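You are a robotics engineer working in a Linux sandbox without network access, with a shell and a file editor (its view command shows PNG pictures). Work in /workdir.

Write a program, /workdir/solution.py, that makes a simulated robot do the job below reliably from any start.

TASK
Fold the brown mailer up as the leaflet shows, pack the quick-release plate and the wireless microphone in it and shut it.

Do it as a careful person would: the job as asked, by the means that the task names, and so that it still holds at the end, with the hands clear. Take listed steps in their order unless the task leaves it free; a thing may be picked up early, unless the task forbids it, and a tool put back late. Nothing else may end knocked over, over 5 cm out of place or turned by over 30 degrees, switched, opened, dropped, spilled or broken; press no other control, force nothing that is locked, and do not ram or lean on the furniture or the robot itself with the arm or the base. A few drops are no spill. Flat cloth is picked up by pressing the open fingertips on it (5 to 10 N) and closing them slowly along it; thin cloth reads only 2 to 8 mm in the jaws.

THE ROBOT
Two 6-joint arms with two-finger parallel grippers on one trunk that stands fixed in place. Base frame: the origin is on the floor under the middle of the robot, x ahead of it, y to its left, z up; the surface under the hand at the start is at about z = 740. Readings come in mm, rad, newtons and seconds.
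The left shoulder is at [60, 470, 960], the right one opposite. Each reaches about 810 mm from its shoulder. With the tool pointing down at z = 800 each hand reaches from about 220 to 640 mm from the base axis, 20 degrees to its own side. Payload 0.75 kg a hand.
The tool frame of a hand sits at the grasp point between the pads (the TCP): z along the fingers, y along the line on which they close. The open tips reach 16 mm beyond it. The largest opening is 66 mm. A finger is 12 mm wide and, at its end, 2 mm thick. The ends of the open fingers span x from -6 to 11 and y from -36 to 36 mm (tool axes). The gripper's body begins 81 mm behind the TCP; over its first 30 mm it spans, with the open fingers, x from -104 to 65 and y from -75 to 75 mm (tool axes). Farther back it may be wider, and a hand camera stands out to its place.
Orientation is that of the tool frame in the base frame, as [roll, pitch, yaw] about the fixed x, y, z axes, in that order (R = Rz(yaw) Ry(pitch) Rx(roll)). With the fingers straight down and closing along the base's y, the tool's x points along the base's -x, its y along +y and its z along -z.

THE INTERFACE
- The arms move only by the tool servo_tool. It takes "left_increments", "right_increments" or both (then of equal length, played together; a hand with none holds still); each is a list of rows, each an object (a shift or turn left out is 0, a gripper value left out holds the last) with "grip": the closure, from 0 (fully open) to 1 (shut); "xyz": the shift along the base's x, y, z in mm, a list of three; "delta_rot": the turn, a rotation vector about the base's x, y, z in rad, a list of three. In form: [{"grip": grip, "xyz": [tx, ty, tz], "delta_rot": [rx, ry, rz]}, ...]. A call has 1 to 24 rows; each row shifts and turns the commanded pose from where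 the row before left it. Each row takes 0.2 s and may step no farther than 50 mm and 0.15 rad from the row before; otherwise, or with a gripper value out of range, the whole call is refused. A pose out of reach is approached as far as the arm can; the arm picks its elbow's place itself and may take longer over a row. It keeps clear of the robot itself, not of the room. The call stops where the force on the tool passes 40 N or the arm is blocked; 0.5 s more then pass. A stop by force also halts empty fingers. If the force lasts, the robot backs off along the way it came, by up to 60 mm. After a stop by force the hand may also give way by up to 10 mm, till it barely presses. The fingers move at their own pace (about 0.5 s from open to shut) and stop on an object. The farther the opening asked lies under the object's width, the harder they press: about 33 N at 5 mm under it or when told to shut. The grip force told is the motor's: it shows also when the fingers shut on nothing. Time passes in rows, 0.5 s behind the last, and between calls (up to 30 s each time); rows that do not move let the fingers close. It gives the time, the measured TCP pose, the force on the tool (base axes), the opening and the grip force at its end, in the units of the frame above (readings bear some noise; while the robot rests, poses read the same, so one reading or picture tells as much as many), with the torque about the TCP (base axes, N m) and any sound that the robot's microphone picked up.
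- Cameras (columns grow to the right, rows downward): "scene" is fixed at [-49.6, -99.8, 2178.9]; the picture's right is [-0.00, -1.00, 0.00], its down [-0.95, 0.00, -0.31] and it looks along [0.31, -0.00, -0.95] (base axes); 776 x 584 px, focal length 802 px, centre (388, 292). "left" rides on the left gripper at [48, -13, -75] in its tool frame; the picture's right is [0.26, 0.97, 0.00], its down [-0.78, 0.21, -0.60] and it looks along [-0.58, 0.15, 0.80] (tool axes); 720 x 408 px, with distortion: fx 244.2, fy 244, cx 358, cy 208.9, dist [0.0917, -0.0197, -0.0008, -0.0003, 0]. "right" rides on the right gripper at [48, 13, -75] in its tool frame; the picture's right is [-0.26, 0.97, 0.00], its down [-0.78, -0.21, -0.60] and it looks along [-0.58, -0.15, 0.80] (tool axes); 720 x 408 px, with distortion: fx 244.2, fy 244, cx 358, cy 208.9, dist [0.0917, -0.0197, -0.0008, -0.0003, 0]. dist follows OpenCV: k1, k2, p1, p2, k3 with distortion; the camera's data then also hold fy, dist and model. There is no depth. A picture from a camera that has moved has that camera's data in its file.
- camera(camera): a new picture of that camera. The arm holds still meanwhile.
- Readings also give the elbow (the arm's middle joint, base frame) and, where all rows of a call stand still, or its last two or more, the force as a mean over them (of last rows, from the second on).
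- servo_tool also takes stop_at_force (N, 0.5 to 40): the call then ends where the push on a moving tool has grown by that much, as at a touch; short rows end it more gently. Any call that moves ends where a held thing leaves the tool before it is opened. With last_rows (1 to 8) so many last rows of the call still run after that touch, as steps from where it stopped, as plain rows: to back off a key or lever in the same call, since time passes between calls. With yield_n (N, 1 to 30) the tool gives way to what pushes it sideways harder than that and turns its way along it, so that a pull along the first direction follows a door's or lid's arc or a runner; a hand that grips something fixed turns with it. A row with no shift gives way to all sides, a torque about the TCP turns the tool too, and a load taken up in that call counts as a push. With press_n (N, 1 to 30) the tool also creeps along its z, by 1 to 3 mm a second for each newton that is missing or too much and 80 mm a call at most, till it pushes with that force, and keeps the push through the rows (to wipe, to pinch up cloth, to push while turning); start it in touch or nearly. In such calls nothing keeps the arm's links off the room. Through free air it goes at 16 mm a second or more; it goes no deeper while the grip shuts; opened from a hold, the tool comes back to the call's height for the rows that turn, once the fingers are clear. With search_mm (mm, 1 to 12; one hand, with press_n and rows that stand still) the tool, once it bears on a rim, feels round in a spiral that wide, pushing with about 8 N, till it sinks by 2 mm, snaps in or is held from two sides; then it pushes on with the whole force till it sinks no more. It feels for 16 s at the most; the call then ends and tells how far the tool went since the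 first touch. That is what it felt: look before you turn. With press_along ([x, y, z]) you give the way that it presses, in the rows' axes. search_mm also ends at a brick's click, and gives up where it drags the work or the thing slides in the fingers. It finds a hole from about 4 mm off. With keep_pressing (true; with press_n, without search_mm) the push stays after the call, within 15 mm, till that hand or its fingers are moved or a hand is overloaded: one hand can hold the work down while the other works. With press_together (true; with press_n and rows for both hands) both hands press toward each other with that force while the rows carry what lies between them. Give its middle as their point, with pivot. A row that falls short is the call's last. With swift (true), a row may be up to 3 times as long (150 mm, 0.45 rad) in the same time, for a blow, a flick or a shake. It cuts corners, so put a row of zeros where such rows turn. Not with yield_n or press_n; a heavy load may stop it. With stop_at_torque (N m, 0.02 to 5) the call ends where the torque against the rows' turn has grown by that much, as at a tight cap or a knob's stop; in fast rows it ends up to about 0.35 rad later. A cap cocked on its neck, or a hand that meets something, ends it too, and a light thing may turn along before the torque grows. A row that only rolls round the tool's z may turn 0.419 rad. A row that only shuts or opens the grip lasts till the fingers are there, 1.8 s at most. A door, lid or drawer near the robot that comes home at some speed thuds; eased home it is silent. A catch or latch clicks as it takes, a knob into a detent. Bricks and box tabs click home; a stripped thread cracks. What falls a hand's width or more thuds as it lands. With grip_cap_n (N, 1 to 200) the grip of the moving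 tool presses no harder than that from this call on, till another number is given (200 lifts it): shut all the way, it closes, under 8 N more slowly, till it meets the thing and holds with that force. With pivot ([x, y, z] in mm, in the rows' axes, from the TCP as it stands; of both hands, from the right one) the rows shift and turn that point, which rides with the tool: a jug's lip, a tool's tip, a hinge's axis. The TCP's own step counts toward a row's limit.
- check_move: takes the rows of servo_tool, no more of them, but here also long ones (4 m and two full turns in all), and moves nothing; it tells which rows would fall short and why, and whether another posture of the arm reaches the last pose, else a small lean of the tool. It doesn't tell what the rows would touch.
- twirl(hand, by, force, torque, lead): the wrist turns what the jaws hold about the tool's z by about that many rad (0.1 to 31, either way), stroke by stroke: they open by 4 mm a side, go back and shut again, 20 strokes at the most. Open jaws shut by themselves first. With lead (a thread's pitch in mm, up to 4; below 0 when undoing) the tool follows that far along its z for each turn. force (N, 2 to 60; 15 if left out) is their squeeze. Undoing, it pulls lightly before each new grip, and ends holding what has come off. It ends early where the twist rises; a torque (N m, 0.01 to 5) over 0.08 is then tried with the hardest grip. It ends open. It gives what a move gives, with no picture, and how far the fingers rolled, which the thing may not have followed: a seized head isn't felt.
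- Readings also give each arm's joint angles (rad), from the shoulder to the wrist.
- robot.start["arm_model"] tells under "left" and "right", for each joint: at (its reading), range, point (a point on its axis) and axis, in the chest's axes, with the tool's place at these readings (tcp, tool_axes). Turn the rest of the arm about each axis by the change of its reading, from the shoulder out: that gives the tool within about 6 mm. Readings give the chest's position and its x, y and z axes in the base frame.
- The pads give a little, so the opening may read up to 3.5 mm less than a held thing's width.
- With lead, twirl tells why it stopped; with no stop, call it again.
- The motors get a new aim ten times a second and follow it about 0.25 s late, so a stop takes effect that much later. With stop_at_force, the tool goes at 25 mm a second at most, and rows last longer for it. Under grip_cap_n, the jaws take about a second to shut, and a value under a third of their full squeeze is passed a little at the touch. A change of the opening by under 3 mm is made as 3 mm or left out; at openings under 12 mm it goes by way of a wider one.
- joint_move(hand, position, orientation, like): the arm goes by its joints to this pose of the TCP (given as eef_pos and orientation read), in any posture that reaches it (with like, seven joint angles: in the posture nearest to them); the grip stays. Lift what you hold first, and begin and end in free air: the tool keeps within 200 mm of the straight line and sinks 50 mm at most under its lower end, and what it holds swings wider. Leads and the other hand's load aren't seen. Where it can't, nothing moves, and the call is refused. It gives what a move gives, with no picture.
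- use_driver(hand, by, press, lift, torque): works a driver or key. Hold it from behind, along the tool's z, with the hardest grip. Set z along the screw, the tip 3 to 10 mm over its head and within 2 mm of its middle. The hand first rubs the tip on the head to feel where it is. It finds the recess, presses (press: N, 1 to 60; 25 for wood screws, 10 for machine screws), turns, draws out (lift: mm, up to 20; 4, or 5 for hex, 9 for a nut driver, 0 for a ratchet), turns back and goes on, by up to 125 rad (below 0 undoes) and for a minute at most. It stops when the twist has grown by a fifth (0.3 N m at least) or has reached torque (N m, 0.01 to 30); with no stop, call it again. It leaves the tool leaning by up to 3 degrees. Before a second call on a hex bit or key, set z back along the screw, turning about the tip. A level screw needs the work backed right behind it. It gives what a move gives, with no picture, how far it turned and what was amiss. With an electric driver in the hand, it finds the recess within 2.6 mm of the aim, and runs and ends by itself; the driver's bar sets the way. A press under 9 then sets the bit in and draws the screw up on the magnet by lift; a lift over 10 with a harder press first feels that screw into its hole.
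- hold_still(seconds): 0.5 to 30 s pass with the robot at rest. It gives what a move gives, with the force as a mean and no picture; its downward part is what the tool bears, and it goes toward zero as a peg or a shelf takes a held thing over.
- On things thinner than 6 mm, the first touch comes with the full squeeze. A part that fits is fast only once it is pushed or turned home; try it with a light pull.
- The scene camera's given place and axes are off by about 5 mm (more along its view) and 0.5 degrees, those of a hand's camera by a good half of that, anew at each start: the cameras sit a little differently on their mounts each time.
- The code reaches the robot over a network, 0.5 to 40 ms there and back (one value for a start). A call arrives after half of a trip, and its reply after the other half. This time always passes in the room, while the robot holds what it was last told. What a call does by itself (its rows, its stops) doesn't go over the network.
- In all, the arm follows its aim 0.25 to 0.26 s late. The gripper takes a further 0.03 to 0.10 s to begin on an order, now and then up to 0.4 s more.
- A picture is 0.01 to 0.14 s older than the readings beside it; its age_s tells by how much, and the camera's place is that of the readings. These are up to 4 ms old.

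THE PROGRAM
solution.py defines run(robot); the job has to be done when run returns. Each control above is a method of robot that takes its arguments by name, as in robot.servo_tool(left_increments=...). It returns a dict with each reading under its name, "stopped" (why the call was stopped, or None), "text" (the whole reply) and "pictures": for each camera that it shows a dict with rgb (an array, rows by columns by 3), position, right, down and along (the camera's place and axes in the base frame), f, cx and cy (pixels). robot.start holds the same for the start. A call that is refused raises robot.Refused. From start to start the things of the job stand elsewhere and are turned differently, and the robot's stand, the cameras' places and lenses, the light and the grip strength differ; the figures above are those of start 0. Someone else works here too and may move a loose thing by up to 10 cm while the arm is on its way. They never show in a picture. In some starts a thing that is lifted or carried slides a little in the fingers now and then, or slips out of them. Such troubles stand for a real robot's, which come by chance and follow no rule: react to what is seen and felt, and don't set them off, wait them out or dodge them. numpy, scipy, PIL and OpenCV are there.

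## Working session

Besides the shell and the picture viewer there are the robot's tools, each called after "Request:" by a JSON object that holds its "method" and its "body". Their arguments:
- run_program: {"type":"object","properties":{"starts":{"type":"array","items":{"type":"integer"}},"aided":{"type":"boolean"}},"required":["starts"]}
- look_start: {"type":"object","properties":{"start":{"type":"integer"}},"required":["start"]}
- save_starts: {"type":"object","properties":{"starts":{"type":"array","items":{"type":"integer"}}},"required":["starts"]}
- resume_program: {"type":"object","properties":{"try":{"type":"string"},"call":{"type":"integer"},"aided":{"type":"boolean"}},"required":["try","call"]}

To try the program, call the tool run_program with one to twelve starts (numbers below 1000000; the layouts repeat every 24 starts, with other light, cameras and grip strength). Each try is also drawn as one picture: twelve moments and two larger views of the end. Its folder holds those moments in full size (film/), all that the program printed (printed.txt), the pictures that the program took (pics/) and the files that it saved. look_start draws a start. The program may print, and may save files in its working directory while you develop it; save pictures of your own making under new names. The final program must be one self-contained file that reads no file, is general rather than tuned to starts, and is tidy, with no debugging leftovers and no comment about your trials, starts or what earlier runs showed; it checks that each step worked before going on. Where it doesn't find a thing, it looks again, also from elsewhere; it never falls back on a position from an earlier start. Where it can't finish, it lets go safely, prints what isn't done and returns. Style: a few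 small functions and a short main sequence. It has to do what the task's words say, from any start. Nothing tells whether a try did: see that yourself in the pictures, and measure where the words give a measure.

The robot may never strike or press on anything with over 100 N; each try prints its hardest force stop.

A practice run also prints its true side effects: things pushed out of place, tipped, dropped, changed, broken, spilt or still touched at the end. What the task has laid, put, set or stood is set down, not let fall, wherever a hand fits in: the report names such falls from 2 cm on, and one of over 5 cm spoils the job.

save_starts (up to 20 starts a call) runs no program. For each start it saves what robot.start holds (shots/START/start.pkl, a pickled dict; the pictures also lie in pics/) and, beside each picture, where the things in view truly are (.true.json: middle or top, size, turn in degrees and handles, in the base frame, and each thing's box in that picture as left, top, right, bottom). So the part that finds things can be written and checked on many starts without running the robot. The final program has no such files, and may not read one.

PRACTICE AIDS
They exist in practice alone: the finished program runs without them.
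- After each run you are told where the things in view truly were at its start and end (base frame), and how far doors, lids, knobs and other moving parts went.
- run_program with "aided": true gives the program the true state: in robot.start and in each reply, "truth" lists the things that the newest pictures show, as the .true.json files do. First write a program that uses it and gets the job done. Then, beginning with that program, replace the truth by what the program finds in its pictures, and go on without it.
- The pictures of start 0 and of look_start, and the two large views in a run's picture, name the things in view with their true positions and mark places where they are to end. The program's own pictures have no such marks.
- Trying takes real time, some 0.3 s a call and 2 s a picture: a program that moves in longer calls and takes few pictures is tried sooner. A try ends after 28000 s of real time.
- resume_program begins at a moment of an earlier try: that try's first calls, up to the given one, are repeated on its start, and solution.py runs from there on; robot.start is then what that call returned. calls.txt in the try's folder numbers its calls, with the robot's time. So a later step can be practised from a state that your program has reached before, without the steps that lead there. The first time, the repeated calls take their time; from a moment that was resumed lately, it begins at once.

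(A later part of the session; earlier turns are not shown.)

```bash
cd /workdir; cat src/c_*.py src/d_*.py
```

```text
# ---------------------------------------------------------------- things

Panel = namedtuple("Panel", "parent hinge axis outline")
Aim = namedtuple("Aim", "tip axes gap finger push", defaults=(0, 0, NONE))


def mirrored(half):
    return half + [(-u, v) for u, v in half[::-1] if u]


def slab(width, length):
    return {"base": Panel(None, NONE, X, mirrored([(width / 2, length / 2), (width / 2, -length / 2)]))}


def mailer_panels():
    """The flat blank, with u to the right and v toward the lid. Outlines run clockwise."""
    panels = slab(196.4, 123)
    panels["front"] = Panel("base", -61.5 * Y, -X, mirrored([(95, -61.5), (95, -124.3), (10, -124.3), (7, -117.2), (0, -114.3)]))
    panels["back"] = Panel("base", 61.5 * Y, X, mirrored([(95, 124.5), (95, 61.5)]))
    panels["lid"] = Panel("back", 124.5 * Y, X, mirrored([(87.3, 244.3), (87.3, 124.5)]))
    panels["tuck"] = Panel("lid", 244.3 * Y, X, mirrored([(61, 301.7), (69, 300), (75.5, 295.5), (79.8, 289), (81.3, 281), (81.3, 244.3)]))
    ear = [(95, 124), (128, 120), (151.5, 106), (151.5, 68), (148.5, 65.3), (95, 65.3)]
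    wing = [(87.3, 237.3), (140.2, 219), (140.2, 176), (130, 161.5), (120.5, 150), (108.5, 137), (98, 130), (87.3, 127)]
    inner = [(168, 59), (228, 55), (228, 45), (231, 43), (231, 23), (228, 21)]
    for side, out in (("left ", -1), ("right ", 1)):
        for name, parent, outline in (
                ("front ear", "front", [(u, -v) for u, v in ear[::-1]]), ("back ear", "back", ear), ("wing", "lid", wing),
                ("outer", "base", [(98.2, 63.5), (161.3, 63.5), (161.3, -63.5), (98.2, -63.5)]),
                ("top", side + "outer", [(161.3, 59), (168, 59), (168, -59), (161.3, -59)]),
                ("inner", side + "top", inner + [(u, -v) for u, v in inner[::-1]])):
            panels[side + name] = Panel(parent, out * outline[0][0] * X, -out * Y, [(out * u, v) for u, v in outline[::out]])
    return panels


def edge_samples(outline, spacing=6):
    """Points along an outline, each with the direction of its edge."""
    corners = np.c_[outline, np.zeros(len(outline))]
    for a, b in zip(corners, np.roll(corners, -1, axis=0)):
        length = np.linalg.norm(b - a)
        count = int(max(1, (length - 4) / spacing)) * (length > 7)
        for k in range(count):
            yield a + unit(b - a) * (2 + (length - 4) * (k + 0.5) / count), unit(b - a)


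def card_contrast(step):
    return step @ [0.83, 0.67, -1.25]


def blue_contrast(step):
    return step @ [-0.5, 0, 0.5]


def dark_contrast(step):
    return step @ [-0.2, -0.2, -0.2]


class Thing:
    """Flat panels hinged to each other, and where and how they are believed to lie.

    `contrast` tells how much a step in log colour, from outside to inside, looks like the thing's outline.
    `marks` are the outlines of pale patches printed on its top, `plains` those of plain patches beside them.
    """

    def __init__(self, name, panels, thickness, contrast, marks=(), plains=()):
        self.name, self.panels, self.thickness, self.contrast = name, panels, thickness, contrast
        self.marks, self.plains, self.pose, self.misses = marks, plains, np.zeros(3), []
        self.folds = dict.fromkeys(panels, 0.0)
        samples = [(k, *sample) for k, panel in enumerate(panels.values()) for sample in edge_samples(panel.outline)]
        samples += [(0, point + Z * thickness / 2, -along) for mark in marks for point, along in edge_samples(mark)]
        self.owners, self.samples, self.tangents = map(np.array, zip(*samples))
        self.printed = self.samples[:, 2] > 0
        self.chart = np.full((640, 640), -1, np.int16)
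        for k, panel in enumerate(panels.values()):
            cv2.fillPoly(self.chart, [np.int32(16 * (np.array(panel.outline) + 320))], k, shift=4)

    def frames(self):
        """For each panel, the turn and the shift that take it from the flat to where it is."""
        frames = {None: (rotation(self.pose[2] * Z), np.r_[self.pose[:2], TABLE + self.thickness / 2])}
        for name, panel in self.panels.items():
            axes, origin = frames[panel.parent]
            folded = axes @ turn(panel.axis, self.folds[name])
            frames[name] = folded, origin + (axes - folded) @ panel.hinge
        return tuple(map(np.array, zip(*list(frames.values())[1:])))

    def points(self):
        axes, origins = self.frames()
        return np.einsum("nij,nj->ni", axes[self.owners], self.samples) + origins[self.owners]

    def first_hits(self, eye, points):
        """Which panel (or -1) the rays from the eye through the points meet first, and how far beyond the points."""
        axes, origins = self.frames()
        starts, rays = np.einsum("ki,kij->kj", eye - origins, axes)[:, None], unit(points - eye) @ axes
        depths = -starts[..., 2] / (rays[..., 2] + 1e-9)
        u, v, _ = np.clip(starts + depths[..., None] * rays + 320.5, 0, 639).astype(int).transpose(2, 0, 1)
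        depths[(self.chart[v, u] != np.arange(len(axes))[:, None]) | (depths < 0)] = np.inf
        nearest = depths.min(axis=0)
        return np.where(np.isinf(nearest), -1, depths.argmin(axis=0)), nearest - np.linalg.norm(points - eye, axis=1)

    def edges(self, eye):
        """The samples that lie on edges seen from the eye: their numbers, places and directions, and which are outline."""
        (axes, origins), points = self.frames(), self.points()
        normals = axes[self.owners, :, 2]
        tangents = np.einsum("nij,nj->ni", axes[self.owners], self.tangents)
        outward, rays = np.cross(normals, tangents), unit(points - eye)
        facing = np.sum(rays * normals, axis=1, keepdims=True)
        across = unit(np.cross(rays, tangents)) * np.sign(facing)
        rims = points + normals * (np.sign(np.sum(across * normals, axis=1)) * ~self.printed)[:, None] * self.thickness / 2
        behind, depth = self.first_hits(eye, rims + 2 * across)
        parallel, apart = (np.abs(np.sum(axes[behind, :, 2] * v, axis=1)) for v in (normals, points - origins[behind]))
        flush = (behind >= 0) & (parallel > 0.96) & (apart < 8)
        seen = (self.first_hits(eye, points - 2 * outward)[0] == self.owners) & (depth > -6) & ~flush & (np.abs(facing[:, 0]) > 0.1)
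        seen |= self.printed
        return np.flatnonzero(seen), rims[seen], tangents[seen], across[seen], ((behind < 0) | self.printed)[seen]

    def paths(self, hands, *aims, pose=None):
        """Turns aims for the right fingertips, in the thing's frame, into paths. The left hand mirrors them."""
        x, y, yaw = self.pose if pose is None else pose

        def reach(aim, side):
            frame = rotation(yaw * Z) * [-side, 1, 1]
            place = aim.tip - aim.axes @ [4, aim.finger * aim.gap / 2, 16]
            return Pose(frame @ place + [x, y, TABLE], frame @ aim.axes * [1, -side, 1], aim.gap, frame @ aim.push)
        return {hand: [reach(aim, SIDE[hand]) for aim in aims] for hand in HANDS if hand in hands}


def make_things():
    marks = [mirrored([(17, -14.5), (17, -19.5)]), mirrored([(16, 21), (16, 9)])]
    plains = [mirrored([(20, 4), (20, -9)]), *([(u - 3, 24), (u + 3, 24), (u + 3, -24), (u - 3, -24)] for u in (-26, 26))]
    return (Thing("the mailer", mailer_panels(), 3, card_contrast),
            {"left": Thing("the quick-release plate", slab(50, 90), 17, blue_contrast),
             "right": Thing("the microphone", slab(46, 50), 18, dark_contrast, marks, plains)})


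# ---------------------------------------------------------------- seeing

FINGERS = ([(0, 105), (295, 125), (300, 170), (190, 385), (150, 408), (0, 408)],
           [(425, 165), (460, 160), (600, 245), (720, 262), (720, 408), (465, 408)])
GRIPPER = [(0, 0, 0, 15), (0, 35, -10, 25), (0, -35, -10, 25), (0, 40, -50, 35), (0, -40, -50, 35), (0, 50, -90, 35),
           (0, -50, -90, 35), (45, 0, -85, 28), (0, 0, -125, 50), (-80, 0, -125, 42), (0, 0, -175, 42)]

PLATFORM = 180, 830
CELL = 2.5
GRID = np.stack(np.meshgrid(np.arange(20, 860, CELL), np.arange(-650, 650, CELL)), axis=-1)

Edges = namedtuple("Edges", "numbers pixels normals strength")


class Post:
    """The fixed camera and its calibrated errors."""

    sizes = np.array([6, 6, 12, 0.01, 0.01, 0.01])

    def __init__(self, picture):
        self.place, self.axes, self.errors = picture["position"], camera_axes(picture), np.zeros(6)

    def camera_pose(self, _, errors):
        return self.place + self.axes @ errors[:3], self.axes @ rotation(errors[3:])


def arm_balls(arm, q):
    """Balls (x, y, z, radius) that cover an arm."""
    points, (place, axes), gripper = arm.forward(q)[2], arm.tool_pose(q), np.array(GRIPPER, float)
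    links = np.r_[np.linspace(points[1], points[2], 8), np.linspace(points[2], points[4], 8)]
    return np.r_[np.c_[links, np.full(len(links), 48)], np.c_[gripper[:, :3] @ axes.T + place, gripper[:, 3]]]


class View:
    """A picture, where its camera truly is and what the robot hides in it. Hand pictures need open jaws."""

    def __init__(self, rig, camera):
        self.picture = picture = rig.robot.camera(camera=camera)["pictures"][camera]
        smooth = cv2.GaussianBlur(picture["rgb"].astype(np.float32), (0, 0), 0.7)
        self.colour = 0.9 * np.log(smooth + 12) - 0.3 * np.log(272 - smooth)
        self.hidden = np.pad(np.zeros(np.subtract(self.colour.shape[:2], 6), np.uint8), 3, constant_values=1)
        self.balls = np.concatenate([arm_balls(arm, arm.q) for hand, arm in rig.arms.items() if hand != camera])
        self.mount, self.q, self.nudge = rig.arms.get(camera, rig.post), None, np.zeros(6)
        if camera in HANDS:
            tool = camera_axes(picture) @ self.mount.lens[1].T
            self.q = self.mount.inverse(picture["position"] - tool @ self.mount.lens[0], tool, self.mount.q)[0]
            for outline in FINGERS:
                cv2.fillPoly(self.hidden, [np.int32([(360 + SIDE[camera] * (x - 360), y) for x, y in outline])], 1)
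        self.reset()

    def reset(self):
        self.calibrated, self.nudge[:] = self.mount.camera_pose(self.q, self.mount.errors), 0

    def pose(self):
        return self.calibrated[0] + self.nudge[:3], rotation(self.nudge[3:]) @ self.calibrated[1]

    def project(self, points):
        (eye, axes), lens = self.pose(), self.picture
        local = (points - eye) @ axes
        x, y = (local[:, :2] / np.maximum(local[:, 2], 0.4 * np.linalg.norm(local, axis=1))[:, None]).T
        k1, k2, p1, p2, k3 = lens.get("dist", np.zeros(5))
        r = x * x + y * y
        gain = 1 + r * (k1 + r * (k2 + r * k3))
        x, y = x * gain + 2 * p1 * x * y + p2 * (r + 2 * x * x), y * gain + p1 * (r + 2 * y * y) + 2 * p2 * x * y
        return np.c_[lens["cx"] + lens["f"] * x, lens["cy"] + lens.get("fy", lens["f"]) * y]

    def shows(self, points):
        """Which points lie in the picture with no part of the robot before them."""
        eye, axes = self.pose()
        rays, centres = unit(points - eye), self.balls[:, :3] - eye
        along = np.clip(rays @ centres.T, 0, np.linalg.norm(points - eye, axis=1)[:, None])
        clear = np.sum(centres ** 2, axis=1) - 2 * along * (rays @ centres.T) + along ** 2 > self.balls[:, 3] ** 2
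        past_platform = blend(points[:, 0], eye[0], (PLATFORM[1] - points[:, 2]) / (eye[2] - points[:, 2])) > PLATFORM[0]
        return clear.all(axis=1) & past_platform & (rays @ axes[:, 2] > 0.45) & ~self.hides(self.project(points))

    def hides(self, pixels):
        x, y = np.clip(pixels + 0.5, 0, np.subtract(self.hidden.shape[::-1], 1)).astype(int).T
        return self.hidden[y, x].T > 0

    def read(self, pixels):
        return cv2.remap(self.colour, pixels.astype(np.float32), None, cv2.INTER_LINEAR, borderMode=cv2.BORDER_REPLICATE)

    def edges(self, thing, reach):
        """How much the picture looks like the thing's edges, each half pixel up to `reach` from where they should be."""
        numbers, rims, tangents, across, outline = thing.edges(self.pose()[0])
        shown = self.shows(rims) if len(rims) else np.zeros(0, bool)
        if not shown.any():
            return Edges(numbers[shown], np.zeros((0, 2)), np.zeros((0, 2)), np.zeros((0, 4 * reach + 1)))
        pixels = self.project(rims[shown])
        along = unit(self.project((rims + tangents)[shown]) - pixels)
        normals = along[:, ::-1] * [1, -1]
        normals *= np.sign(np.sum((self.project((rims + across)[shown]) - pixels) * normals, axis=1))[:, None]
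        line = pixels[:, None] + normals[:, None] * np.arange(-reach - 3, reach + 3.1, 0.5)[:, None]
        colours = sum(self.read(line + k * along[:, None]) for k in (-1, 0, 1)) / 3
        steps = -8 * gaussian_filter1d(colours, 2, axis=1, order=1)
        strength = np.where(outline[shown, None], thing.contrast(steps), 0.6 * np.abs(steps[..., 1]))
        strength[cv2.dilate(np.uint8(self.hides(line)), np.ones((1, 7))) > 0] = 0
        return Edges(numbers[shown], pixels, normals, np.clip(strength[:, 6:-6], 0, None))


def edge_system(views, thing, knobs, reach):
    """The edge strengths of all views, and how many pixels each edge moves when a knob is turned by its size."""
    edges = [view.edges(thing, reach) for view in views]

    def positions():
        points = thing.points()
        return np.concatenate([np.sum(view.project(points[e.numbers]) * e.normals, axis=1) for view, e in zip(views, edges)])
    before, columns = positions(), []
    for values, key, size in knobs:
        values[key] += size / 100
        columns.append(100 * (positions() - before))
        values[key] -= size / 100
    return np.concatenate([e.strength for e in edges]), np.array(columns).T


def turn_knobs(knobs, amounts):
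    for (values, key, size), amount in zip(knobs, amounts):
        values[key] += size * amount
    return amounts


def search(views, thing, knobs, reach=45):
    """Turns the knobs, by up to a few of their sizes, to where the most edges fall on the model's."""
    strength, motion = edge_system(views, thing, knobs, reach)
    if not len(strength):
        return np.zeros(len(knobs))
    strength = np.pad(np.minimum(cv2.dilate(strength, np.ones((1, 7))), 0.25), ((0, 0), (1, 1)))
    random = np.random.default_rng(0)
    tries = 0.7 * random.normal(size=(3000, len(knobs)))
    for _ in range(8):
        columns = np.clip(np.rint(2 * (tries @ motion.T + reach)) + 1, 0, 4 * reach + 2).astype(int)
        scores = strength[np.arange(len(motion)), columns].sum(axis=1) - 0.15 * np.sum(tries ** 2, axis=1)
        best = tries[np.argsort(-scores)[:60]]
        a, b, c = best[random.integers(60, size=(3, 1200))]
        tries = np.r_[best, a + (b - c) / 2 + 0.02 * random.normal(size=a.shape)]
    return turn_knobs(knobs, best[0])


def refine(views, thing, knobs, turned=0):
    """Settles the knobs on the nearest edges. Returns each sample's support (0 to 1) and the information on the knobs."""
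    turned = turned + np.zeros(len(knobs))
    for spread in (4, 3, 2, 1.5, 1.2, 1):
        reach = int(3 * spread)
        strength, motion = edge_system(views, thing, knobs, reach)
        offsets = np.linspace(-reach, reach, 4 * reach + 1)[1:-1]
        before, middle, after = strength[:, :-2], strength[:, 1:-1], strength[:, 2:]
        merit = ((middle >= before) & (middle > after)) * np.minimum(middle, 0.3) * np.exp(-(offsets / spread) ** 2 / 4.5)
        peak = np.arange(len(merit)), merit.argmax(axis=1)
        misses = offsets[peak[1]] + np.clip((before - after) / (before - 2 * middle + after - 1e-9), -1, 1)[peak] / 4
        weights = (merit[peak] > 0) * np.clip((middle[peak] - 0.04) / 0.12, 0, 1) / (1 + (misses / spread) ** 2) ** 2
        information = motion.T @ (motion * weights[:, None]) + np.eye(len(knobs))
        turned += turn_knobs(knobs, np.linalg.solve(information, motion.T @ (weights * misses) - turned))
    return weights, information


def from_above(views, height):
    """Each picture laid onto the grid at a height over the table, and which of the grid's points it shows."""
    points = np.c_[GRID.reshape(-1, 2), np.full(GRID.size // 2, TABLE + height)]
    for view in views:
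        shown = view.shows(points) & (unit(points - view.pose()[0])[:, 2] < -0.35)
        yield view.read(view.project(points).reshape(GRID.shape)), cv2.erode(np.uint8(shown).reshape(GRID.shape[:2]), disc(5))


def disc(radius):
    return cv2.getStructuringElement(cv2.MORPH_ELLIPSE, (2 * round(radius / CELL) + 1,) * 2)


def outline_scores(views, thing, tolerance, yaws):
    """How well the outline of a flat thing shows, for each yaw and each point of the grid."""
    maps, cover = np.zeros((16, *GRID.shape[:2]), np.float32), 1
    for colour, shown in from_above(views, thing.thickness / 2):
        by_y, by_x = np.gradient(cv2.GaussianBlur(colour, (0, 0), 0.8), CELL, axis=(0, 1))
        for k in range(16):
            strength = thing.contrast(-9 * (cos(22.5 * k) * by_x + sin(22.5 * k) * by_y))
            maps[k] += cv2.dilate(np.float32(shown * np.clip(strength, 0, 0.25)), disc(tolerance)) * shown
        cover += shown
    thing.pose[:] = 0
    _, rims, _, across, outline = thing.edges(1e5 * Z)
    rims, facings = rims[outline][::2, :2] / CELL, np.degrees(np.arctan2(across[:, 1], across[:, 0]))[outline][::2]
    margin = int(np.linalg.norm(rims, axis=1).max()) + 1
    maps = np.pad(maps / cover, ((0, 0), (margin, margin), (margin, margin)))
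    for yaw in yaws:
        corners = margin + np.rint(rims @ turn(Z, yaw)[:2, :2].T).astype(int)
        yield sum(maps[round((facing + yaw) / 22.5) % 16, j:j + cover.shape[0], i:i + cover.shape[1]]
                  for (i, j), facing in zip(corners, facings))


def print_scores(views, thing, yaws):
    """How well the pale marks on a thing's top stand out, for each yaw and each point of the grid."""
    pale, cover = 0, 1
    for colour, shown in from_above(views, thing.thickness):
        pale += shown * np.minimum(cv2.morphologyEx(colour.mean(axis=2), cv2.MORPH_TOPHAT, disc(9)), 0.25)
        cover += shown

    def mean(patch, yaw):
        inside = cv2.fillPoly(np.zeros((41, 41), np.float32), [np.int32(16 * (20 + patch @ turn(Z, yaw)[:2, :2].T / CELL))], 1, shift=4)
        return cv2.filter2D(pale / cover, -1, inside / inside.sum())
    for yaw in yaws:
        plain = np.max([mean(patch, yaw) for patch in thing.plains], axis=0)
        yield np.sqrt(np.prod([np.maximum(mean(mark, yaw) - plain, 0) for mark in thing.marks], axis=0))


def places(views, thing, tolerance, count):
    """The best scores of a flat thing anywhere on the table, each with its pose."""
    yaws = np.linspace(-180, 180, max(36, int(np.abs(thing.samples).max() / 3)), endpoint=False)
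    scores = np.array(list(outline_scores(views, thing, tolerance, yaws)))
    if thing.marks:
        scores *= 0.02 + np.array(list(print_scores(views, thing, yaws)))
    for _ in range(count):
        k, j, i = np.unravel_index(scores.argmax(), scores.shape)
        yield scores[k, j, i], np.r_[GRID[j, i], np.radians(yaws[k])]
        scores[:, np.linalg.norm(GRID - GRID[j, i], axis=2) < 50] = 0


def sightings(views, blank, doubt):
    """Where each camera is by its own picture of the flat blank, and the weights of that finding."""
    sizes = doubt * np.repeat([15, 0.05], 3)
    for view in views:
        knobs = [(view.nudge, k, size) for k, size in enumerate(sizes)]
        support, information = refine([view], blank, knobs, search([view], blank, knobs))
        if support.sum() > max(25, 0.35 * len(support)):
            spread = np.linalg.inv(information) * np.outer(sizes, sizes) + np.diag(np.repeat([0.4, 0.0015], 3) ** 2)
            yield view, *view.pose(), np.linalg.cholesky(np.linalg.inv(spread)).T


def calibrate(rig, views, blank):
    """Finds the errors of arms and cameras, and the blank's place, that explain all pictures together."""
    mounts = [*rig.arms.values(), rig.post]
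    sizes = np.concatenate([mount.sizes for mount in mounts] + [(50, 50, 0.2)])
    cuts = np.cumsum([len(mount.sizes) for mount in mounts])
    x = before = np.concatenate([mount.errors for mount in mounts] + [NONE]) / sizes
    prior = block_diag(np.eye(cuts[-1]) if rig.certainty is None else rig.certainty, np.eye(3))

    def misfits(x):
        *errors, moved = np.split(x * sizes, cuts)
        back, centre = rotation(-moved[2] * Z), np.r_[blank.pose[:2], TABLE]
        yield prior @ (x - before)
        for view, place, axes, weight in found:
            p, r = view.mount.camera_pose(view.q, errors[mounts.index(view.mount)])
            miss = weight @ np.r_[back @ (p - centre - moved * [1, 1, 0]) + centre - place, turn_between(axes, back @ r)]
            yield miss * np.sqrt(np.log1p(miss @ miss / 24) / (miss @ miss / 24 + 1e-12))
    for doubt in (1, 0.3):
        found = list(sightings(views, blank, doubt))
        result = least_squares(lambda x: np.concatenate(list(misfits(x))), x, method="lm", ftol=1e-4)
        *errors, moved = np.split(result.x * sizes, cuts)
        blank.pose += moved
        x = np.r_[result.x[:-3], NONE]
        for mount, part in zip(mounts, errors):
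            mount.errors = part
        for view in views:
            view.reset()
    for arm in rig.arms.values():
        arm.rise = 0.0
        arm.rest_at(arm.q, arm.goal.gap, arm.way)
    rig.certainty = np.linalg.cholesky(np.linalg.inv(np.linalg.inv(result.jac.T @ result.jac)[:-3, :-3])).T
    return [sighting[0] for sighting, miss in zip(found, result.fun[len(x):].reshape(-1, 6)) if miss @ miss < 16]


def pose_knobs(thing, shift, spin):
    return [(thing.pose, k, size) for k, size in enumerate((shift, shift, spin))]


def share(weights):
    return weights.sum() / (len(weights) + 10)


def fit(views, thing, shift, spin, others=()):
    """Moves a thing onto its edges near where it is believed to lie. Returns the share of them that show."""
    knobs = pose_knobs(thing, shift, spin)
    search(views, thing, knobs, 30)
    return share(refine(views, thing, pose_knobs(thing, shift / 2, spin / 2) + list(others))[0])


def locate(views, item, avoid):
    """Finds an item anywhere on the table but at the places to avoid."""
    fits = [(0, *item.pose)]
    for score, item.pose[:] in list(places(views, item, 6, 3 + len(avoid))):
        if all(np.linalg.norm((item.pose - place)[:2]) > 45 for place in avoid):
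            fits.append((score * fit(views, item, 10, 0.15), *item.pose))
    item.pose[:] = max(fits)[1:]


def agreement(view, thing):
    """The share of the thing's edges that one picture shows about where they should be."""
    strength = view.edges(thing, 3).strength
    return np.sum(strength.max(axis=1) > 0.08) / (len(strength) + 3)


def support(views, thing):
    """The evidence for the thing as it is believed to lie: edges that show count for it, missing ones against."""
    strength = np.concatenate([view.edges(thing, 2).strength for view in views]) * np.exp(-np.linspace(-1, 1, 9) ** 2 / 2)
    return np.sum(np.clip(strength.max(axis=1) / 0.16, 0, 1) - 0.4)


def scan(views, box, name, angles):
    """Sets one fold to the angle that the pictures support best."""
    scores = []
    for angle in angles:
        box.folds[name] = angle
        scores.append(support(views, box))
    box.folds[name] = angles[np.argmax(scores)]


def roam(view, thing):
    """Poses that one picture suggests for a thing that has been pushed and turned a good way."""
    for thing.pose[:] in thing.pose + np.outer(np.linspace(-0.75, 0.75, 7), Z):
        for shift in (45, 15):
            search([view], thing, pose_knobs(thing, shift, 0.07), 70)
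        yield thing.pose.copy()


def track(views, box, changed):
    """Follows the mailer's place and folds. The changed folds are looked for over their whole range."""
    folds = [(box.folds, name, 3) for name in box.panels if name != "base" and "top" not in name]
    if fit(views, box, 12, 0.05, folds) < 0.35:
        candidates = [box.pose.copy(), *roam(views[-1], box), *(pose for _, pose in places(views, box, 12, 2))]
        box.pose[:] = max((fit(views, box, 12, 0.05), *box.pose) for box.pose[:] in candidates)[1:]
    for name in changed:
        scan(views, box, name, np.arange(0, 121, 2.0))
    nudges = [(view.nudge, k, size) for view in views for k, size in enumerate(np.repeat([0.7, 0.002], 3))]
    return share(refine(views, box, pose_knobs(box, 5, 0.02) + folds + nudges)[0])
```

```bash
cd /workdir; sed -n 1,400p src/e_steps.py
```

```text
# ---------------------------------------------------------------- looking about

SURVEY = [(1.0, 0.1, 1.7, 0.0, 1.8, -0.4), (0.3, 0.0, 1.6, -0.3, 1.5, -1.6), (0.6, 0.3, 1.6, -0.5, 1.1, -0.8),
          (0.5, -0.3, 1.9, 0.4, 1.6, 0.1), (0.8, 0.0, 1.8, -0.3, 1.7, 0.6), (0.2, 0.5, 1.2, 0.4, 1.2, 1.6)]
CLOSE_UPS = [(0.9, 0.7, 1.2, -0.1, 1.4, -0.7), (1.2, 0.8, 1.4, -1.6, 1.1, -1.9), (0.8, 0.3, 2.0, 0.7, 0.3, 0.3),
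             (0.4, -0.5, 2.4, 1.3, 0.4, 0.1), (0.2, 0.4, 2.3, 2.0, 1.6, -0.3), (0.1, 0.2, 2.5, 1.9, 1.3, 0.8),
             (1.1, 0.8, 1.0, 0.1, 1.1, 2.4), (0.6, 1.0, 0.8, 0.9, 1.3, 1.9)]
LOOKS = [(0.4, 0.0, 2.1, 1.0, 1.0, -0.6), (0.6, 0.5, 1.1, 0.3, 1.7, -1.3)]
STANDBY = (0.4, 0.0, 2.2, 0.0, 1.0, 0.4)


def tour(rig, postures):
    """Pictures from each hand in each of the postures, and one from the fixed camera."""
    views = []
    for hand in HANDS:
        for q in postures:
            rig.swing(hand, np.array(q))
            views.append(View(rig, hand))
        rig.swing(hand, np.array(STANDBY))
    return views + [View(rig, "scene")]


def survey(rig, box, items):
    """Finds the blank, calibrates the robot on it and finds the items."""
    rig.rest()
    views = []
    for postures in (SURVEY, LOOKS):
        views += tour(rig, postures)
        _, box.pose[:] = next(places(views, box, 12, 1))
        if len(calibrate(rig, views, box)) >= 6:
            locate(views, items["left"], [])
            locate(views, items["right"], [items["left"].pose])
            return
    raise Snag("the flat mailer is not to be seen")


def look(rig, box, angles, shapes=({},)):
    """Brings the model of the mailer up to date, its other folds as in the shape that fits best.

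    Returns by how much the folds fall short of the angles expected.
    """
    views, pose, folds = [], box.pose.copy(), box.folds
    for postures in (LOOKS, SURVEY):
        views += tour(rig, postures)
        findings = []
        for shape in shapes:
            box.pose[:], box.folds = pose, {**folds, **angles, **shape}
            if track(views, box, angles) > 0.25:
                findings.append((support(views, box), box.pose.copy(), box.folds))
        if findings:
            _, box.pose[:], box.folds = max(findings, key=lambda finding: finding[0])
            return max((angle - box.folds[name] for name, angle in angles.items()), default=0)
    raise Snag("the mailer is not to be seen")


def attempt(rig, action, *arguments):
    """Runs an action and backs off if it snags. Tells whether it ran to its end."""
    try:
        action(rig, *arguments)
    except Snag as snag:
        print("Backing off:", snag)
        rig.withdraw()
        return False
    return True


def fold(rig, box, action, angles):
    """Repeats an action until a look shows the folds at their angles."""
    for _ in range(3):
        attempt(rig, action, box)
        if look(rig, box, angles) < 10:
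            return
    raise Snag("the card does not stay folded")


# ---------------------------------------------------------------- sliding the blank

UPRIGHT = tool_axes(-Z, -X)
SPOTS = {work: np.array([x, 0, -np.pi / 2]) for work, x in (("back", 320), ("front", 432), ("packing", 400))}
TURNING_SPOT = np.array([390, 30])
FOLDING_X, SHUTTING_X = 395, 378


def other(hand):
    return HANDS[hand == "left"]


def leaning(inward, nod=0):
    return turn(Y, inward) @ turn(X, nod) @ UPRIGHT


def backed(aim, distance):
    return aim._replace(tip=aim.tip - distance * aim.axes[:, 2])


def placed(pose, point):
    return pose[:2] + rotation(pose[2] * Z)[:2, :2] @ point


def drag(rig, box, goal):
    """Presses a fingertip of each hand on the flat card, and slides and turns the mailer in one stroke."""
    spin = wrap(goal[2] - box.pose[2])

    def fingers(z, shifted, turned):
        middle = blend(placed(box.pose, spot), placed(goal, spot), shifted)
        return box.paths(HANDS, Aim((130, 0, z), leaning(6)), pose=(*middle, spin * (turned - 0.5) - np.pi / 2))

    def awkwardness(spot):
        stance = np.array([*placed(box.pose, spot), -spin / 2 - np.pi / 2])
        tips = np.array([(*placed(stance, point), TABLE) for point in product((-142, -118, 118, 142), (-12, 12))])
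        return np.linalg.norm(stance[:2] - (350, 0)) + 500 * np.any(np.abs(box.first_hits(1e4 * Z, tips)[1]) > 8)
    spot = min(product(range(-80, 81, 10), range(-30, -20 if box.folds["back"] > 20 else 90, 10)), key=awkwardness)
    way = [fingers(3, *progress) for progress in [(0, 0)] + [(1.08, t) for t in np.linspace(0, 1.1, 5)]]
    rig.enter({hand: fingers(70, 0, 0)[hand] + way[-1][hand] for hand in HANDS})
    rig.touch({hand: fingers(25, 0, 0)[hand] + way[0][hand] for hand in HANDS})
    paths = {hand: [way[0][hand][0]._replace(push=-10 * Z)] for hand in HANDS}
    for hand, (a, b) in product(HANDS, zip(way, way[1:])):
        shift = b[hand][0].place - a[hand][0].place
        push = 5.5 * shift / max(10, np.linalg.norm(shift)) - 10 * Z
        paths[hand] += [a[hand][0]._replace(push=push), b[hand][0]._replace(push=push)]
    rig.move({hand: paths[hand] + way[-1][hand] + fingers(70, 1.08, 1.1)[hand] for hand in HANDS}, step=9)
    rig.rest()
    box.pose[:] = goal


def square(rig, box, goal, slack=1, slide=drag):
    """Slides the mailer into place. A large turn is made in parts, on a spot with room for it."""
    for _ in range(12):
        spin = wrap(goal[2] - box.pose[2])
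        if np.all(np.abs([*(box.pose - goal)[:2], spin]) < slack * np.array([7, 6, 0.035])):
            return
        yaw = box.pose[2] + spin / (1 + abs(spin) // 0.87)
        attempt(rig, slide, box, goal if abs(spin) < 0.87 else np.r_[placed(np.r_[TURNING_SPOT, yaw], (0, -55)), yaw])
        look(rig, box, {})
    raise Snag("the mailer does not slide into place")


def line_up(rig, box):
    """Lays the blank straight before the robot and calibrates the arms on it in their working postures."""
    square(rig, box, SPOTS["back"])
    calibrate(rig, tour(rig, LOOKS + CLOSE_UPS), box)


# ---------------------------------------------------------------- walls and ears

WALLS = {"front": -1, "back": 1}


def both_sides(name, angle):
    return {f"{hand} {name}": angle for hand in HANDS}


def pry(rig, box, hinge, edge, v, angle):
    """Squeezes two opposite flat flaps by their edges, lifts them and bends them up."""
    def at(u, z, lean=2):
        return Aim((u, v, z), leaning(lean))

    def arc(angle, wider=0):
        radius = edge - hinge - np.interp(angle, (10, 40), (8, 10)) + wider
        return at(hinge + radius * cos(angle), 1.5 + radius * sin(angle), 2 + 0.4 * angle)
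    rig.enter(box.paths(HANDS, at(edge + 25, 90), arc(angle)))
    rig.touch(box.paths(HANDS, at(edge + 12, 25), at(edge + 10, 0)))
    rig.move(box.paths(HANDS, at(edge + 10, -1), at(edge - 4, -0.5)), step=4)
    rig.move(box.paths(HANDS, *map(arc, np.linspace(6, angle, 8))), step=8)
    rig.move(box.paths(HANDS, arc(0.6 * angle, 14), arc(0.3 * angle, 32), at(edge + 35, 40), at(edge + 35, 100)))
    rig.rest()


def pry_ears(rig, box, wall):
    pry(rig, box, 95, 151.5, 88 * WALLS[wall], 50)


def pry_inner_walls(rig, box):
    pry(rig, box, 168, 228, 0, 60)


def on_ear(wall, wall_angle, ear_angle, up, along):
    """A point on the right ear of a wall, and the directions up the wall, along the ear and out of its face."""
    side = WALLS[wall]
    upward, inward = cos(wall_angle) * side * Y + sin(wall_angle) * Z, cos(wall_angle) * Z - sin(wall_angle) * side * Y
    lengthwise, face = cos(ear_angle) * X + sin(ear_angle) * inward, sin(ear_angle) * X - cos(ear_angle) * inward
    return np.array([95, 61.5 * side, 1.5]) + up * upward + along * lengthwise, upward, lengthwise, face


def bend_ears(rig, box, wall):
    """Slips a finger under each lifted ear of a wall, pinches the ears and bends them up."""
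    def pinch(angle, gap=0):
        tip, _, lengthwise, face = on_ear(wall, 0, angle, 24, 34)
        return Aim(tip, tool_axes(-lengthwise, -face), gap)
    around = pinch(43, 50)
    before = around._replace(tip=around.tip + (25, 0, 3))
    rig.enter(box.paths(HANDS, backed(before, 60), around, pinch(90)))
    rig.move(box.paths(HANDS, before, around), step=8)
    rig.pinch(box.paths(HANDS, pinch(43)))
    rig.move(box.paths(HANDS, *map(pinch, (56, 72, 90, 90, 70, 52)), pinch(46, 30), backed(pinch(46, 30), 70)))
    rig.rest()


def roll_wall(rig, box, wall):
    """Pinches both raised ears, rolls their wall far enough over for it to stay up and draws the mailer home by them."""
    def pinch(angle, ear, press=0, gap=0):
        tip, upward, lengthwise, face = on_ear(wall, angle, ear, 26, 20)
        slant = np.interp(angle, (22, 60), (22, 30))
        return Aim(tip, tool_axes(-cos(slant) * lengthwise - sin(slant) * upward, -WALLS[wall] * face), gap, 0, -press * Z)
    first = pinch(22, 42)
    near, around = (first._replace(tip=on_ear(wall, 0, ear, 26, 20)[0], gap=34) for ear in (48, 52))
    bend = [pinch(angle, ear, 3) for angle, ear in ((35, 34), (48, 24), (60, 15), (75, 7.5), (90, 0), (105, -5), (120, -10), (130, -14), (140, -17))]
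    back = [pinch(angle, ear, 2) for angle, ear in ((125, -12), (110, -6), (95, 0), (80, 0), (68, 0))]
    rig.enter(box.paths(HANDS, backed(near, 90), first, *bend))
    rig.move(box.paths(HANDS, backed(near, 45), around))
    rig.pinch(box.paths(HANDS, first))
    rig.move(box.paths(HANDS, *bend))
    rig.move(box.paths(HANDS, *back))
    box.pose[0] = min(box.pose[0], FOLDING_X)
    rig.move(box.paths(HANDS, pinch(68, 0, 1), pinch(68, 0, gap=30), backed(pinch(68, 0, gap=30), 70)))
    rig.rest()


def raise_wall(rig, box, wall):
    """Bends up the ears of a wall to serve as handles, and raises the wall by them."""
    ears = partial(both_sides, wall + " ear")
    stages = ((33, roll_wall, {wall: 65, **ears(0)}), (11, bend_ears, ears(43)), (-90, pry_ears, ears(22)))
    for slack in (1, 2, 2, 2) * 2:
        square(rig, box, SPOTS[wall], slack)
        action, angles = next(stage for least, *stage in stages if min(box.folds[ear] for ear in ears(0)) > least)
        attempt(rig, action, box, wall)
        look(rig, box, angles)
        if box.folds[wall] > 45:
            return
    raise Snag("the wall does not stay up")


def on_floor(u, z, press=0):
    return Aim((u, 0, z), turn(Y, 18) @ tool_axes(-Z, Y), JAWS, 0, -press * Z)


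def hold_floor(rig, box, hand, u):
    rig.enter(box.paths(hand, on_floor(u, 110), on_floor(u, 3)))
    rig.move(box.paths(hand, on_floor(u, 20), on_floor(u, 3), on_floor(u, 3, 18)), step=16)


def free_floor(rig, box, hand, u):
    rig.move(box.paths(hand, on_floor(u, 3), on_floor(u, 130)), step=25)
    rig.rest(hand)


def fold_ears(rig, box, hand):
    """Pushes the two ears of one side in, well past square, while the other hand holds the floor down."""
    def at(wall, angle, push=0, along=44, up=28, off=8):
        tip, _, _, face = on_ear(wall, box.folds[wall], angle, up, along)
        heading = -20 if wall == "back" else np.interp(angle, (20, 110, 150), (-6, 0, 12))
        behind = cos(heading) * X + sin(heading) * Y + 1.1 * Z
        return Aim(tip + off * face, tool_axes(-behind, np.cross(Z, behind)), 0, 0, -push * face)
    hold_floor(rig, box, other(hand), -8)
    rig.enter(box.paths(hand, at("front", 0, along=90, up=70, off=20), *(at(wall, angle) for wall in WALLS for angle in (0, 170))))
    approaches = {"front": [at("front", 0, along=70, up=40, off=27)],
                  "back": [at("back", 0, along=100, up=50, off=-40), at("back", 0, along=82, up=35, off=27)]}
    for wall, approach in approaches.items():
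        rig.move(box.paths(hand, *approach, at(wall, 0, off=27)), step=25)
        rig.move(box.paths(hand, *(at(wall, angle, 2.5, up=np.interp(angle, (90, 150), (28, 10))) for angle in range(10, 171, 20))))
        rig.move(box.paths(hand, *(at(wall, angle, up=10) for angle in (145, 120, 100, 80)),
                           at(wall, 76, up=14, off=20), at(wall, 72, off=45)), step=16)
    rig.move(box.paths(hand, at("back", 70, off=60), at("back", 70, up=90, off=120)), step=25)
    rig.rest(hand)
    free_floor(rig, box, other(hand), -8)


# ---------------------------------------------------------------- side walls

TURNING_DOWN = (67, 45, 0, 36, 7, 260), (68, 32, 0, 34, 4), (69, 21, 0, 33, 2)


def on_side(u, z, lean, gap=0, push=0, way=270, v=-3):
    """The inner fingertip at the right side wall, pushing along a direction in the plane of u and z."""
    axes = leaning(lean, np.interp(lean, (0, 12, 25, 45), (26, 23, 8, 0)))
    return Aim((u, v, z), axes, gap, 1, push * (cos(way) * X + sin(way) * Z))


def on_rim(z, gap=0, press=0, lean=-3, u=95):
    return Aim((u, -6, z), leaning(lean, 26), gap, 0, -press * Z)


def on_crest(z, press=0):
    """The shut fingertips with their blunt edge across the rolled wall."""
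    return Aim((95, -3, z), turn(Z, 20) @ turn(X, 26) @ tool_axes(-Z, Y), 0, 0, -press * Z)


def under(outer, inner, along, push=0, off=3):
    """The fingertips under the inner wall of a side with these folds, so far along from the top strip."""
    slope = outer + inner
    u = 98.2 + 69.8 * cos(outer) + along * cos(slope) + off * sin(slope)
    z = 1.5 + 69.8 * sin(outer) + along * sin(slope) - off * cos(slope)
    return on_side(u, z, 45, 0, push, slope + 90, -6)


def raise_side(rig, box, hand):
    """Gets a fingertip under the lifted inner wall and pushes the whole side upright."""
    up = [(0, 35, 46, 1, 8), (10, 48, 42, 3, 4), (25, 50, 38, 3), (45, 50, 36, 3), (65, 52, 34, 3), (80, 54, 33, 4), (90, 55, 32, 6)]
    rig.enter(box.paths(hand, under(0, 40, 110, off=30), under(0, 27, 60, off=20), under(*up[-1]), on_side(67, 45, 0), on_rim(15), on_crest(68)))
    rig.move(box.paths(hand, under(0, 21, 80, off=16), under(0, 21, 60, off=14), under(0, 21, 48, off=11)), step=16)
    rig.move(box.paths(hand, *starmap(under, up)), step=8)


def on_ears(u, z, gap, press=0):
    axes = tool_axes(-cos(24) * X - sin(24) * Z, -Y)
    return Aim(np.array([u, 1 + gap / 16, z]) - axes @ [10, 0, -21], axes, gap, 0, -press * Z)


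def clamp_ears(rig, box, hand):
    """Presses the ears of one side down with the open jaws, which stands the front and back walls up."""
    rig.enter(box.paths(hand, on_ears(130, 120, JAWS), on_ears(100, 66, JAWS), on_ears(96, 52, 0)))
    rig.move(box.paths(hand, on_ears(100, 80, JAWS), on_ears(100, 66, JAWS), on_ears(100, 65, JAWS, 8)))
    rig.move(box.paths(hand, on_ears(98, 59, 40, 11), on_ears(96, 52, 14, 14), on_ears(96, 51, 8, 14)), squeeze=5.3)


def free_ears(rig, box, hand):
    rig.move(box.paths(hand, on_ears(96, 56, 8), on_ears(100, 85, 8), on_ears(130, 130, 8)), step=16)
    rig.rest(hand)


def roll_over(rig, box, hand):
    """Sets the finger close to the top strip, so that both of its creases give, and rolls the inner wall over."""
    def go(*stages, aim=on_side, **pace):
        rig.move(box.paths(hand, *starmap(aim, stages)), **pace)
    go((75, 40, 33), (55, 30, 33), (35, 24, 33), (35, 24, 9), aim=under)
    go((47, 24, 9), (60, 26, 9, 2), (75, 29, 9, 3), (90, 33, 9, 4), aim=under, step=6)
    go((94, 79, 15, 0, 4, 205), (94, 79, 15, 44, 4, 205), step=6, squeeze=4)
    go((90, 77, 15, 44, 15, 215), (85, 73, 12, 44, 22, 226), step=2.5)
    go((80, 68, 8, 44, 18, 232), (72, 58, 4, 40, 11, 245), *TURNING_DOWN, step=5)


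def roll_again(rig, box, hand):
    """Sweeps a rolled side that has sprung open upright with the outer finger, and turns it down with the inner one."""
    def behind(outer, lean, gap=JAWS, push=0, off=2):
        tip, inward = (98.2 + 48 * cos(outer) + off, -3, 48 * sin(outer)), cos(outer) * Z - sin(outer) * X
        return Aim(tip, leaning(lean, 27 - lean / 2.5), gap, -1, push * inward)
    outer = min(box.folds[hand + " outer"], 85)
    way = [behind(outer, 50, off=12), behind(outer, 50), behind(90, 35, push=5), behind(90, 20, 50, 5), behind(90, 5, 40)]
    way += starmap(on_side, TURNING_DOWN)
    rig.enter(box.paths(hand, behind(outer, 50, off=55), *way, on_rim(15), on_crest(68)))
    rig.move(box.paths(hand, *way), step=6)


def close_side(rig, box, hand):
    """Pinches the rolled wall shut, in several bites if its tabs drag on the floor."""
    for z in (20, 15, 15, 15):
        rig.move(box.paths(hand, on_side(80, z, 0, 21), on_rim(z, 10), *[on_rim(z)] * 3), step=5, squeeze=4)
        if 6 < rig.width(hand) < 14:
            return
    raise Snag("the side has not rolled over")


def clicked(rig):
    return rig.heard.count("click") >= 2


def seat_tabs(rig, box, hand):
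    """Draws the tabs of the rolled wall into their slots, and presses on its top unless both have clicked."""
    def go(*aims, **pace):
        rig.move(box.paths(hand, *aims), **pace)
    for cap in (8, 14):
        close_side(rig, box, hand)
        go(on_rim(19, 0, 8), *(on_rim(z, 0, 12) for z in (18, 17, 14, 11)), cap=cap)
        go(*[on_rim(14, 0, 10, 0)] * 3, cap=200)
        if clicked(rig):
            break
    go(on_rim(14, lean=0), on_rim(14, 33, lean=0), on_rim(88, 33, lean=0), step=20, squeeze=8)
    if not clicked(rig):
        go(on_crest(88), on_crest(69), on_crest(68, 24), on_crest(68, 24), on_crest(69), on_crest(88), step=5)


def straddle(rig, box, hands):
    rig.enter(box.paths(hands, on_rim(110, 33, lean=0), on_rim(14, lean=0), on_crest(68)))
    rig.move(box.paths(hands, on_rim(16, 33, lean=0)), step=16)


def hold_sides(rig, box, hands):
    straddle(rig, box, hands)
    rig.pinch(box.paths(hands, on_rim(16, lean=0)))


def free_sides(rig, box, hands):
    rig.move(box.paths(hands, on_rim(14, lean=0), on_rim(14, 33, lean=0), on_rim(100, 33, lean=0)), step=20, squeeze=8)
    rig.rest()


def slide_box(rig, box, goal):
    """Slides the box by its locked sides."""
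    hold_sides(rig, box, HANDS)
    for box.pose[:] in np.linspace(box.pose, goal, 5)[1:]:
        rig.move(box.paths(HANDS, on_rim(16, lean=0)))
    free_sides(rig, box, HANDS)


def seat_again(rig, box, hand):
    straddle(rig, box, hand)
    seat_tabs(rig, box, hand)
    rig.rest(hand)
```

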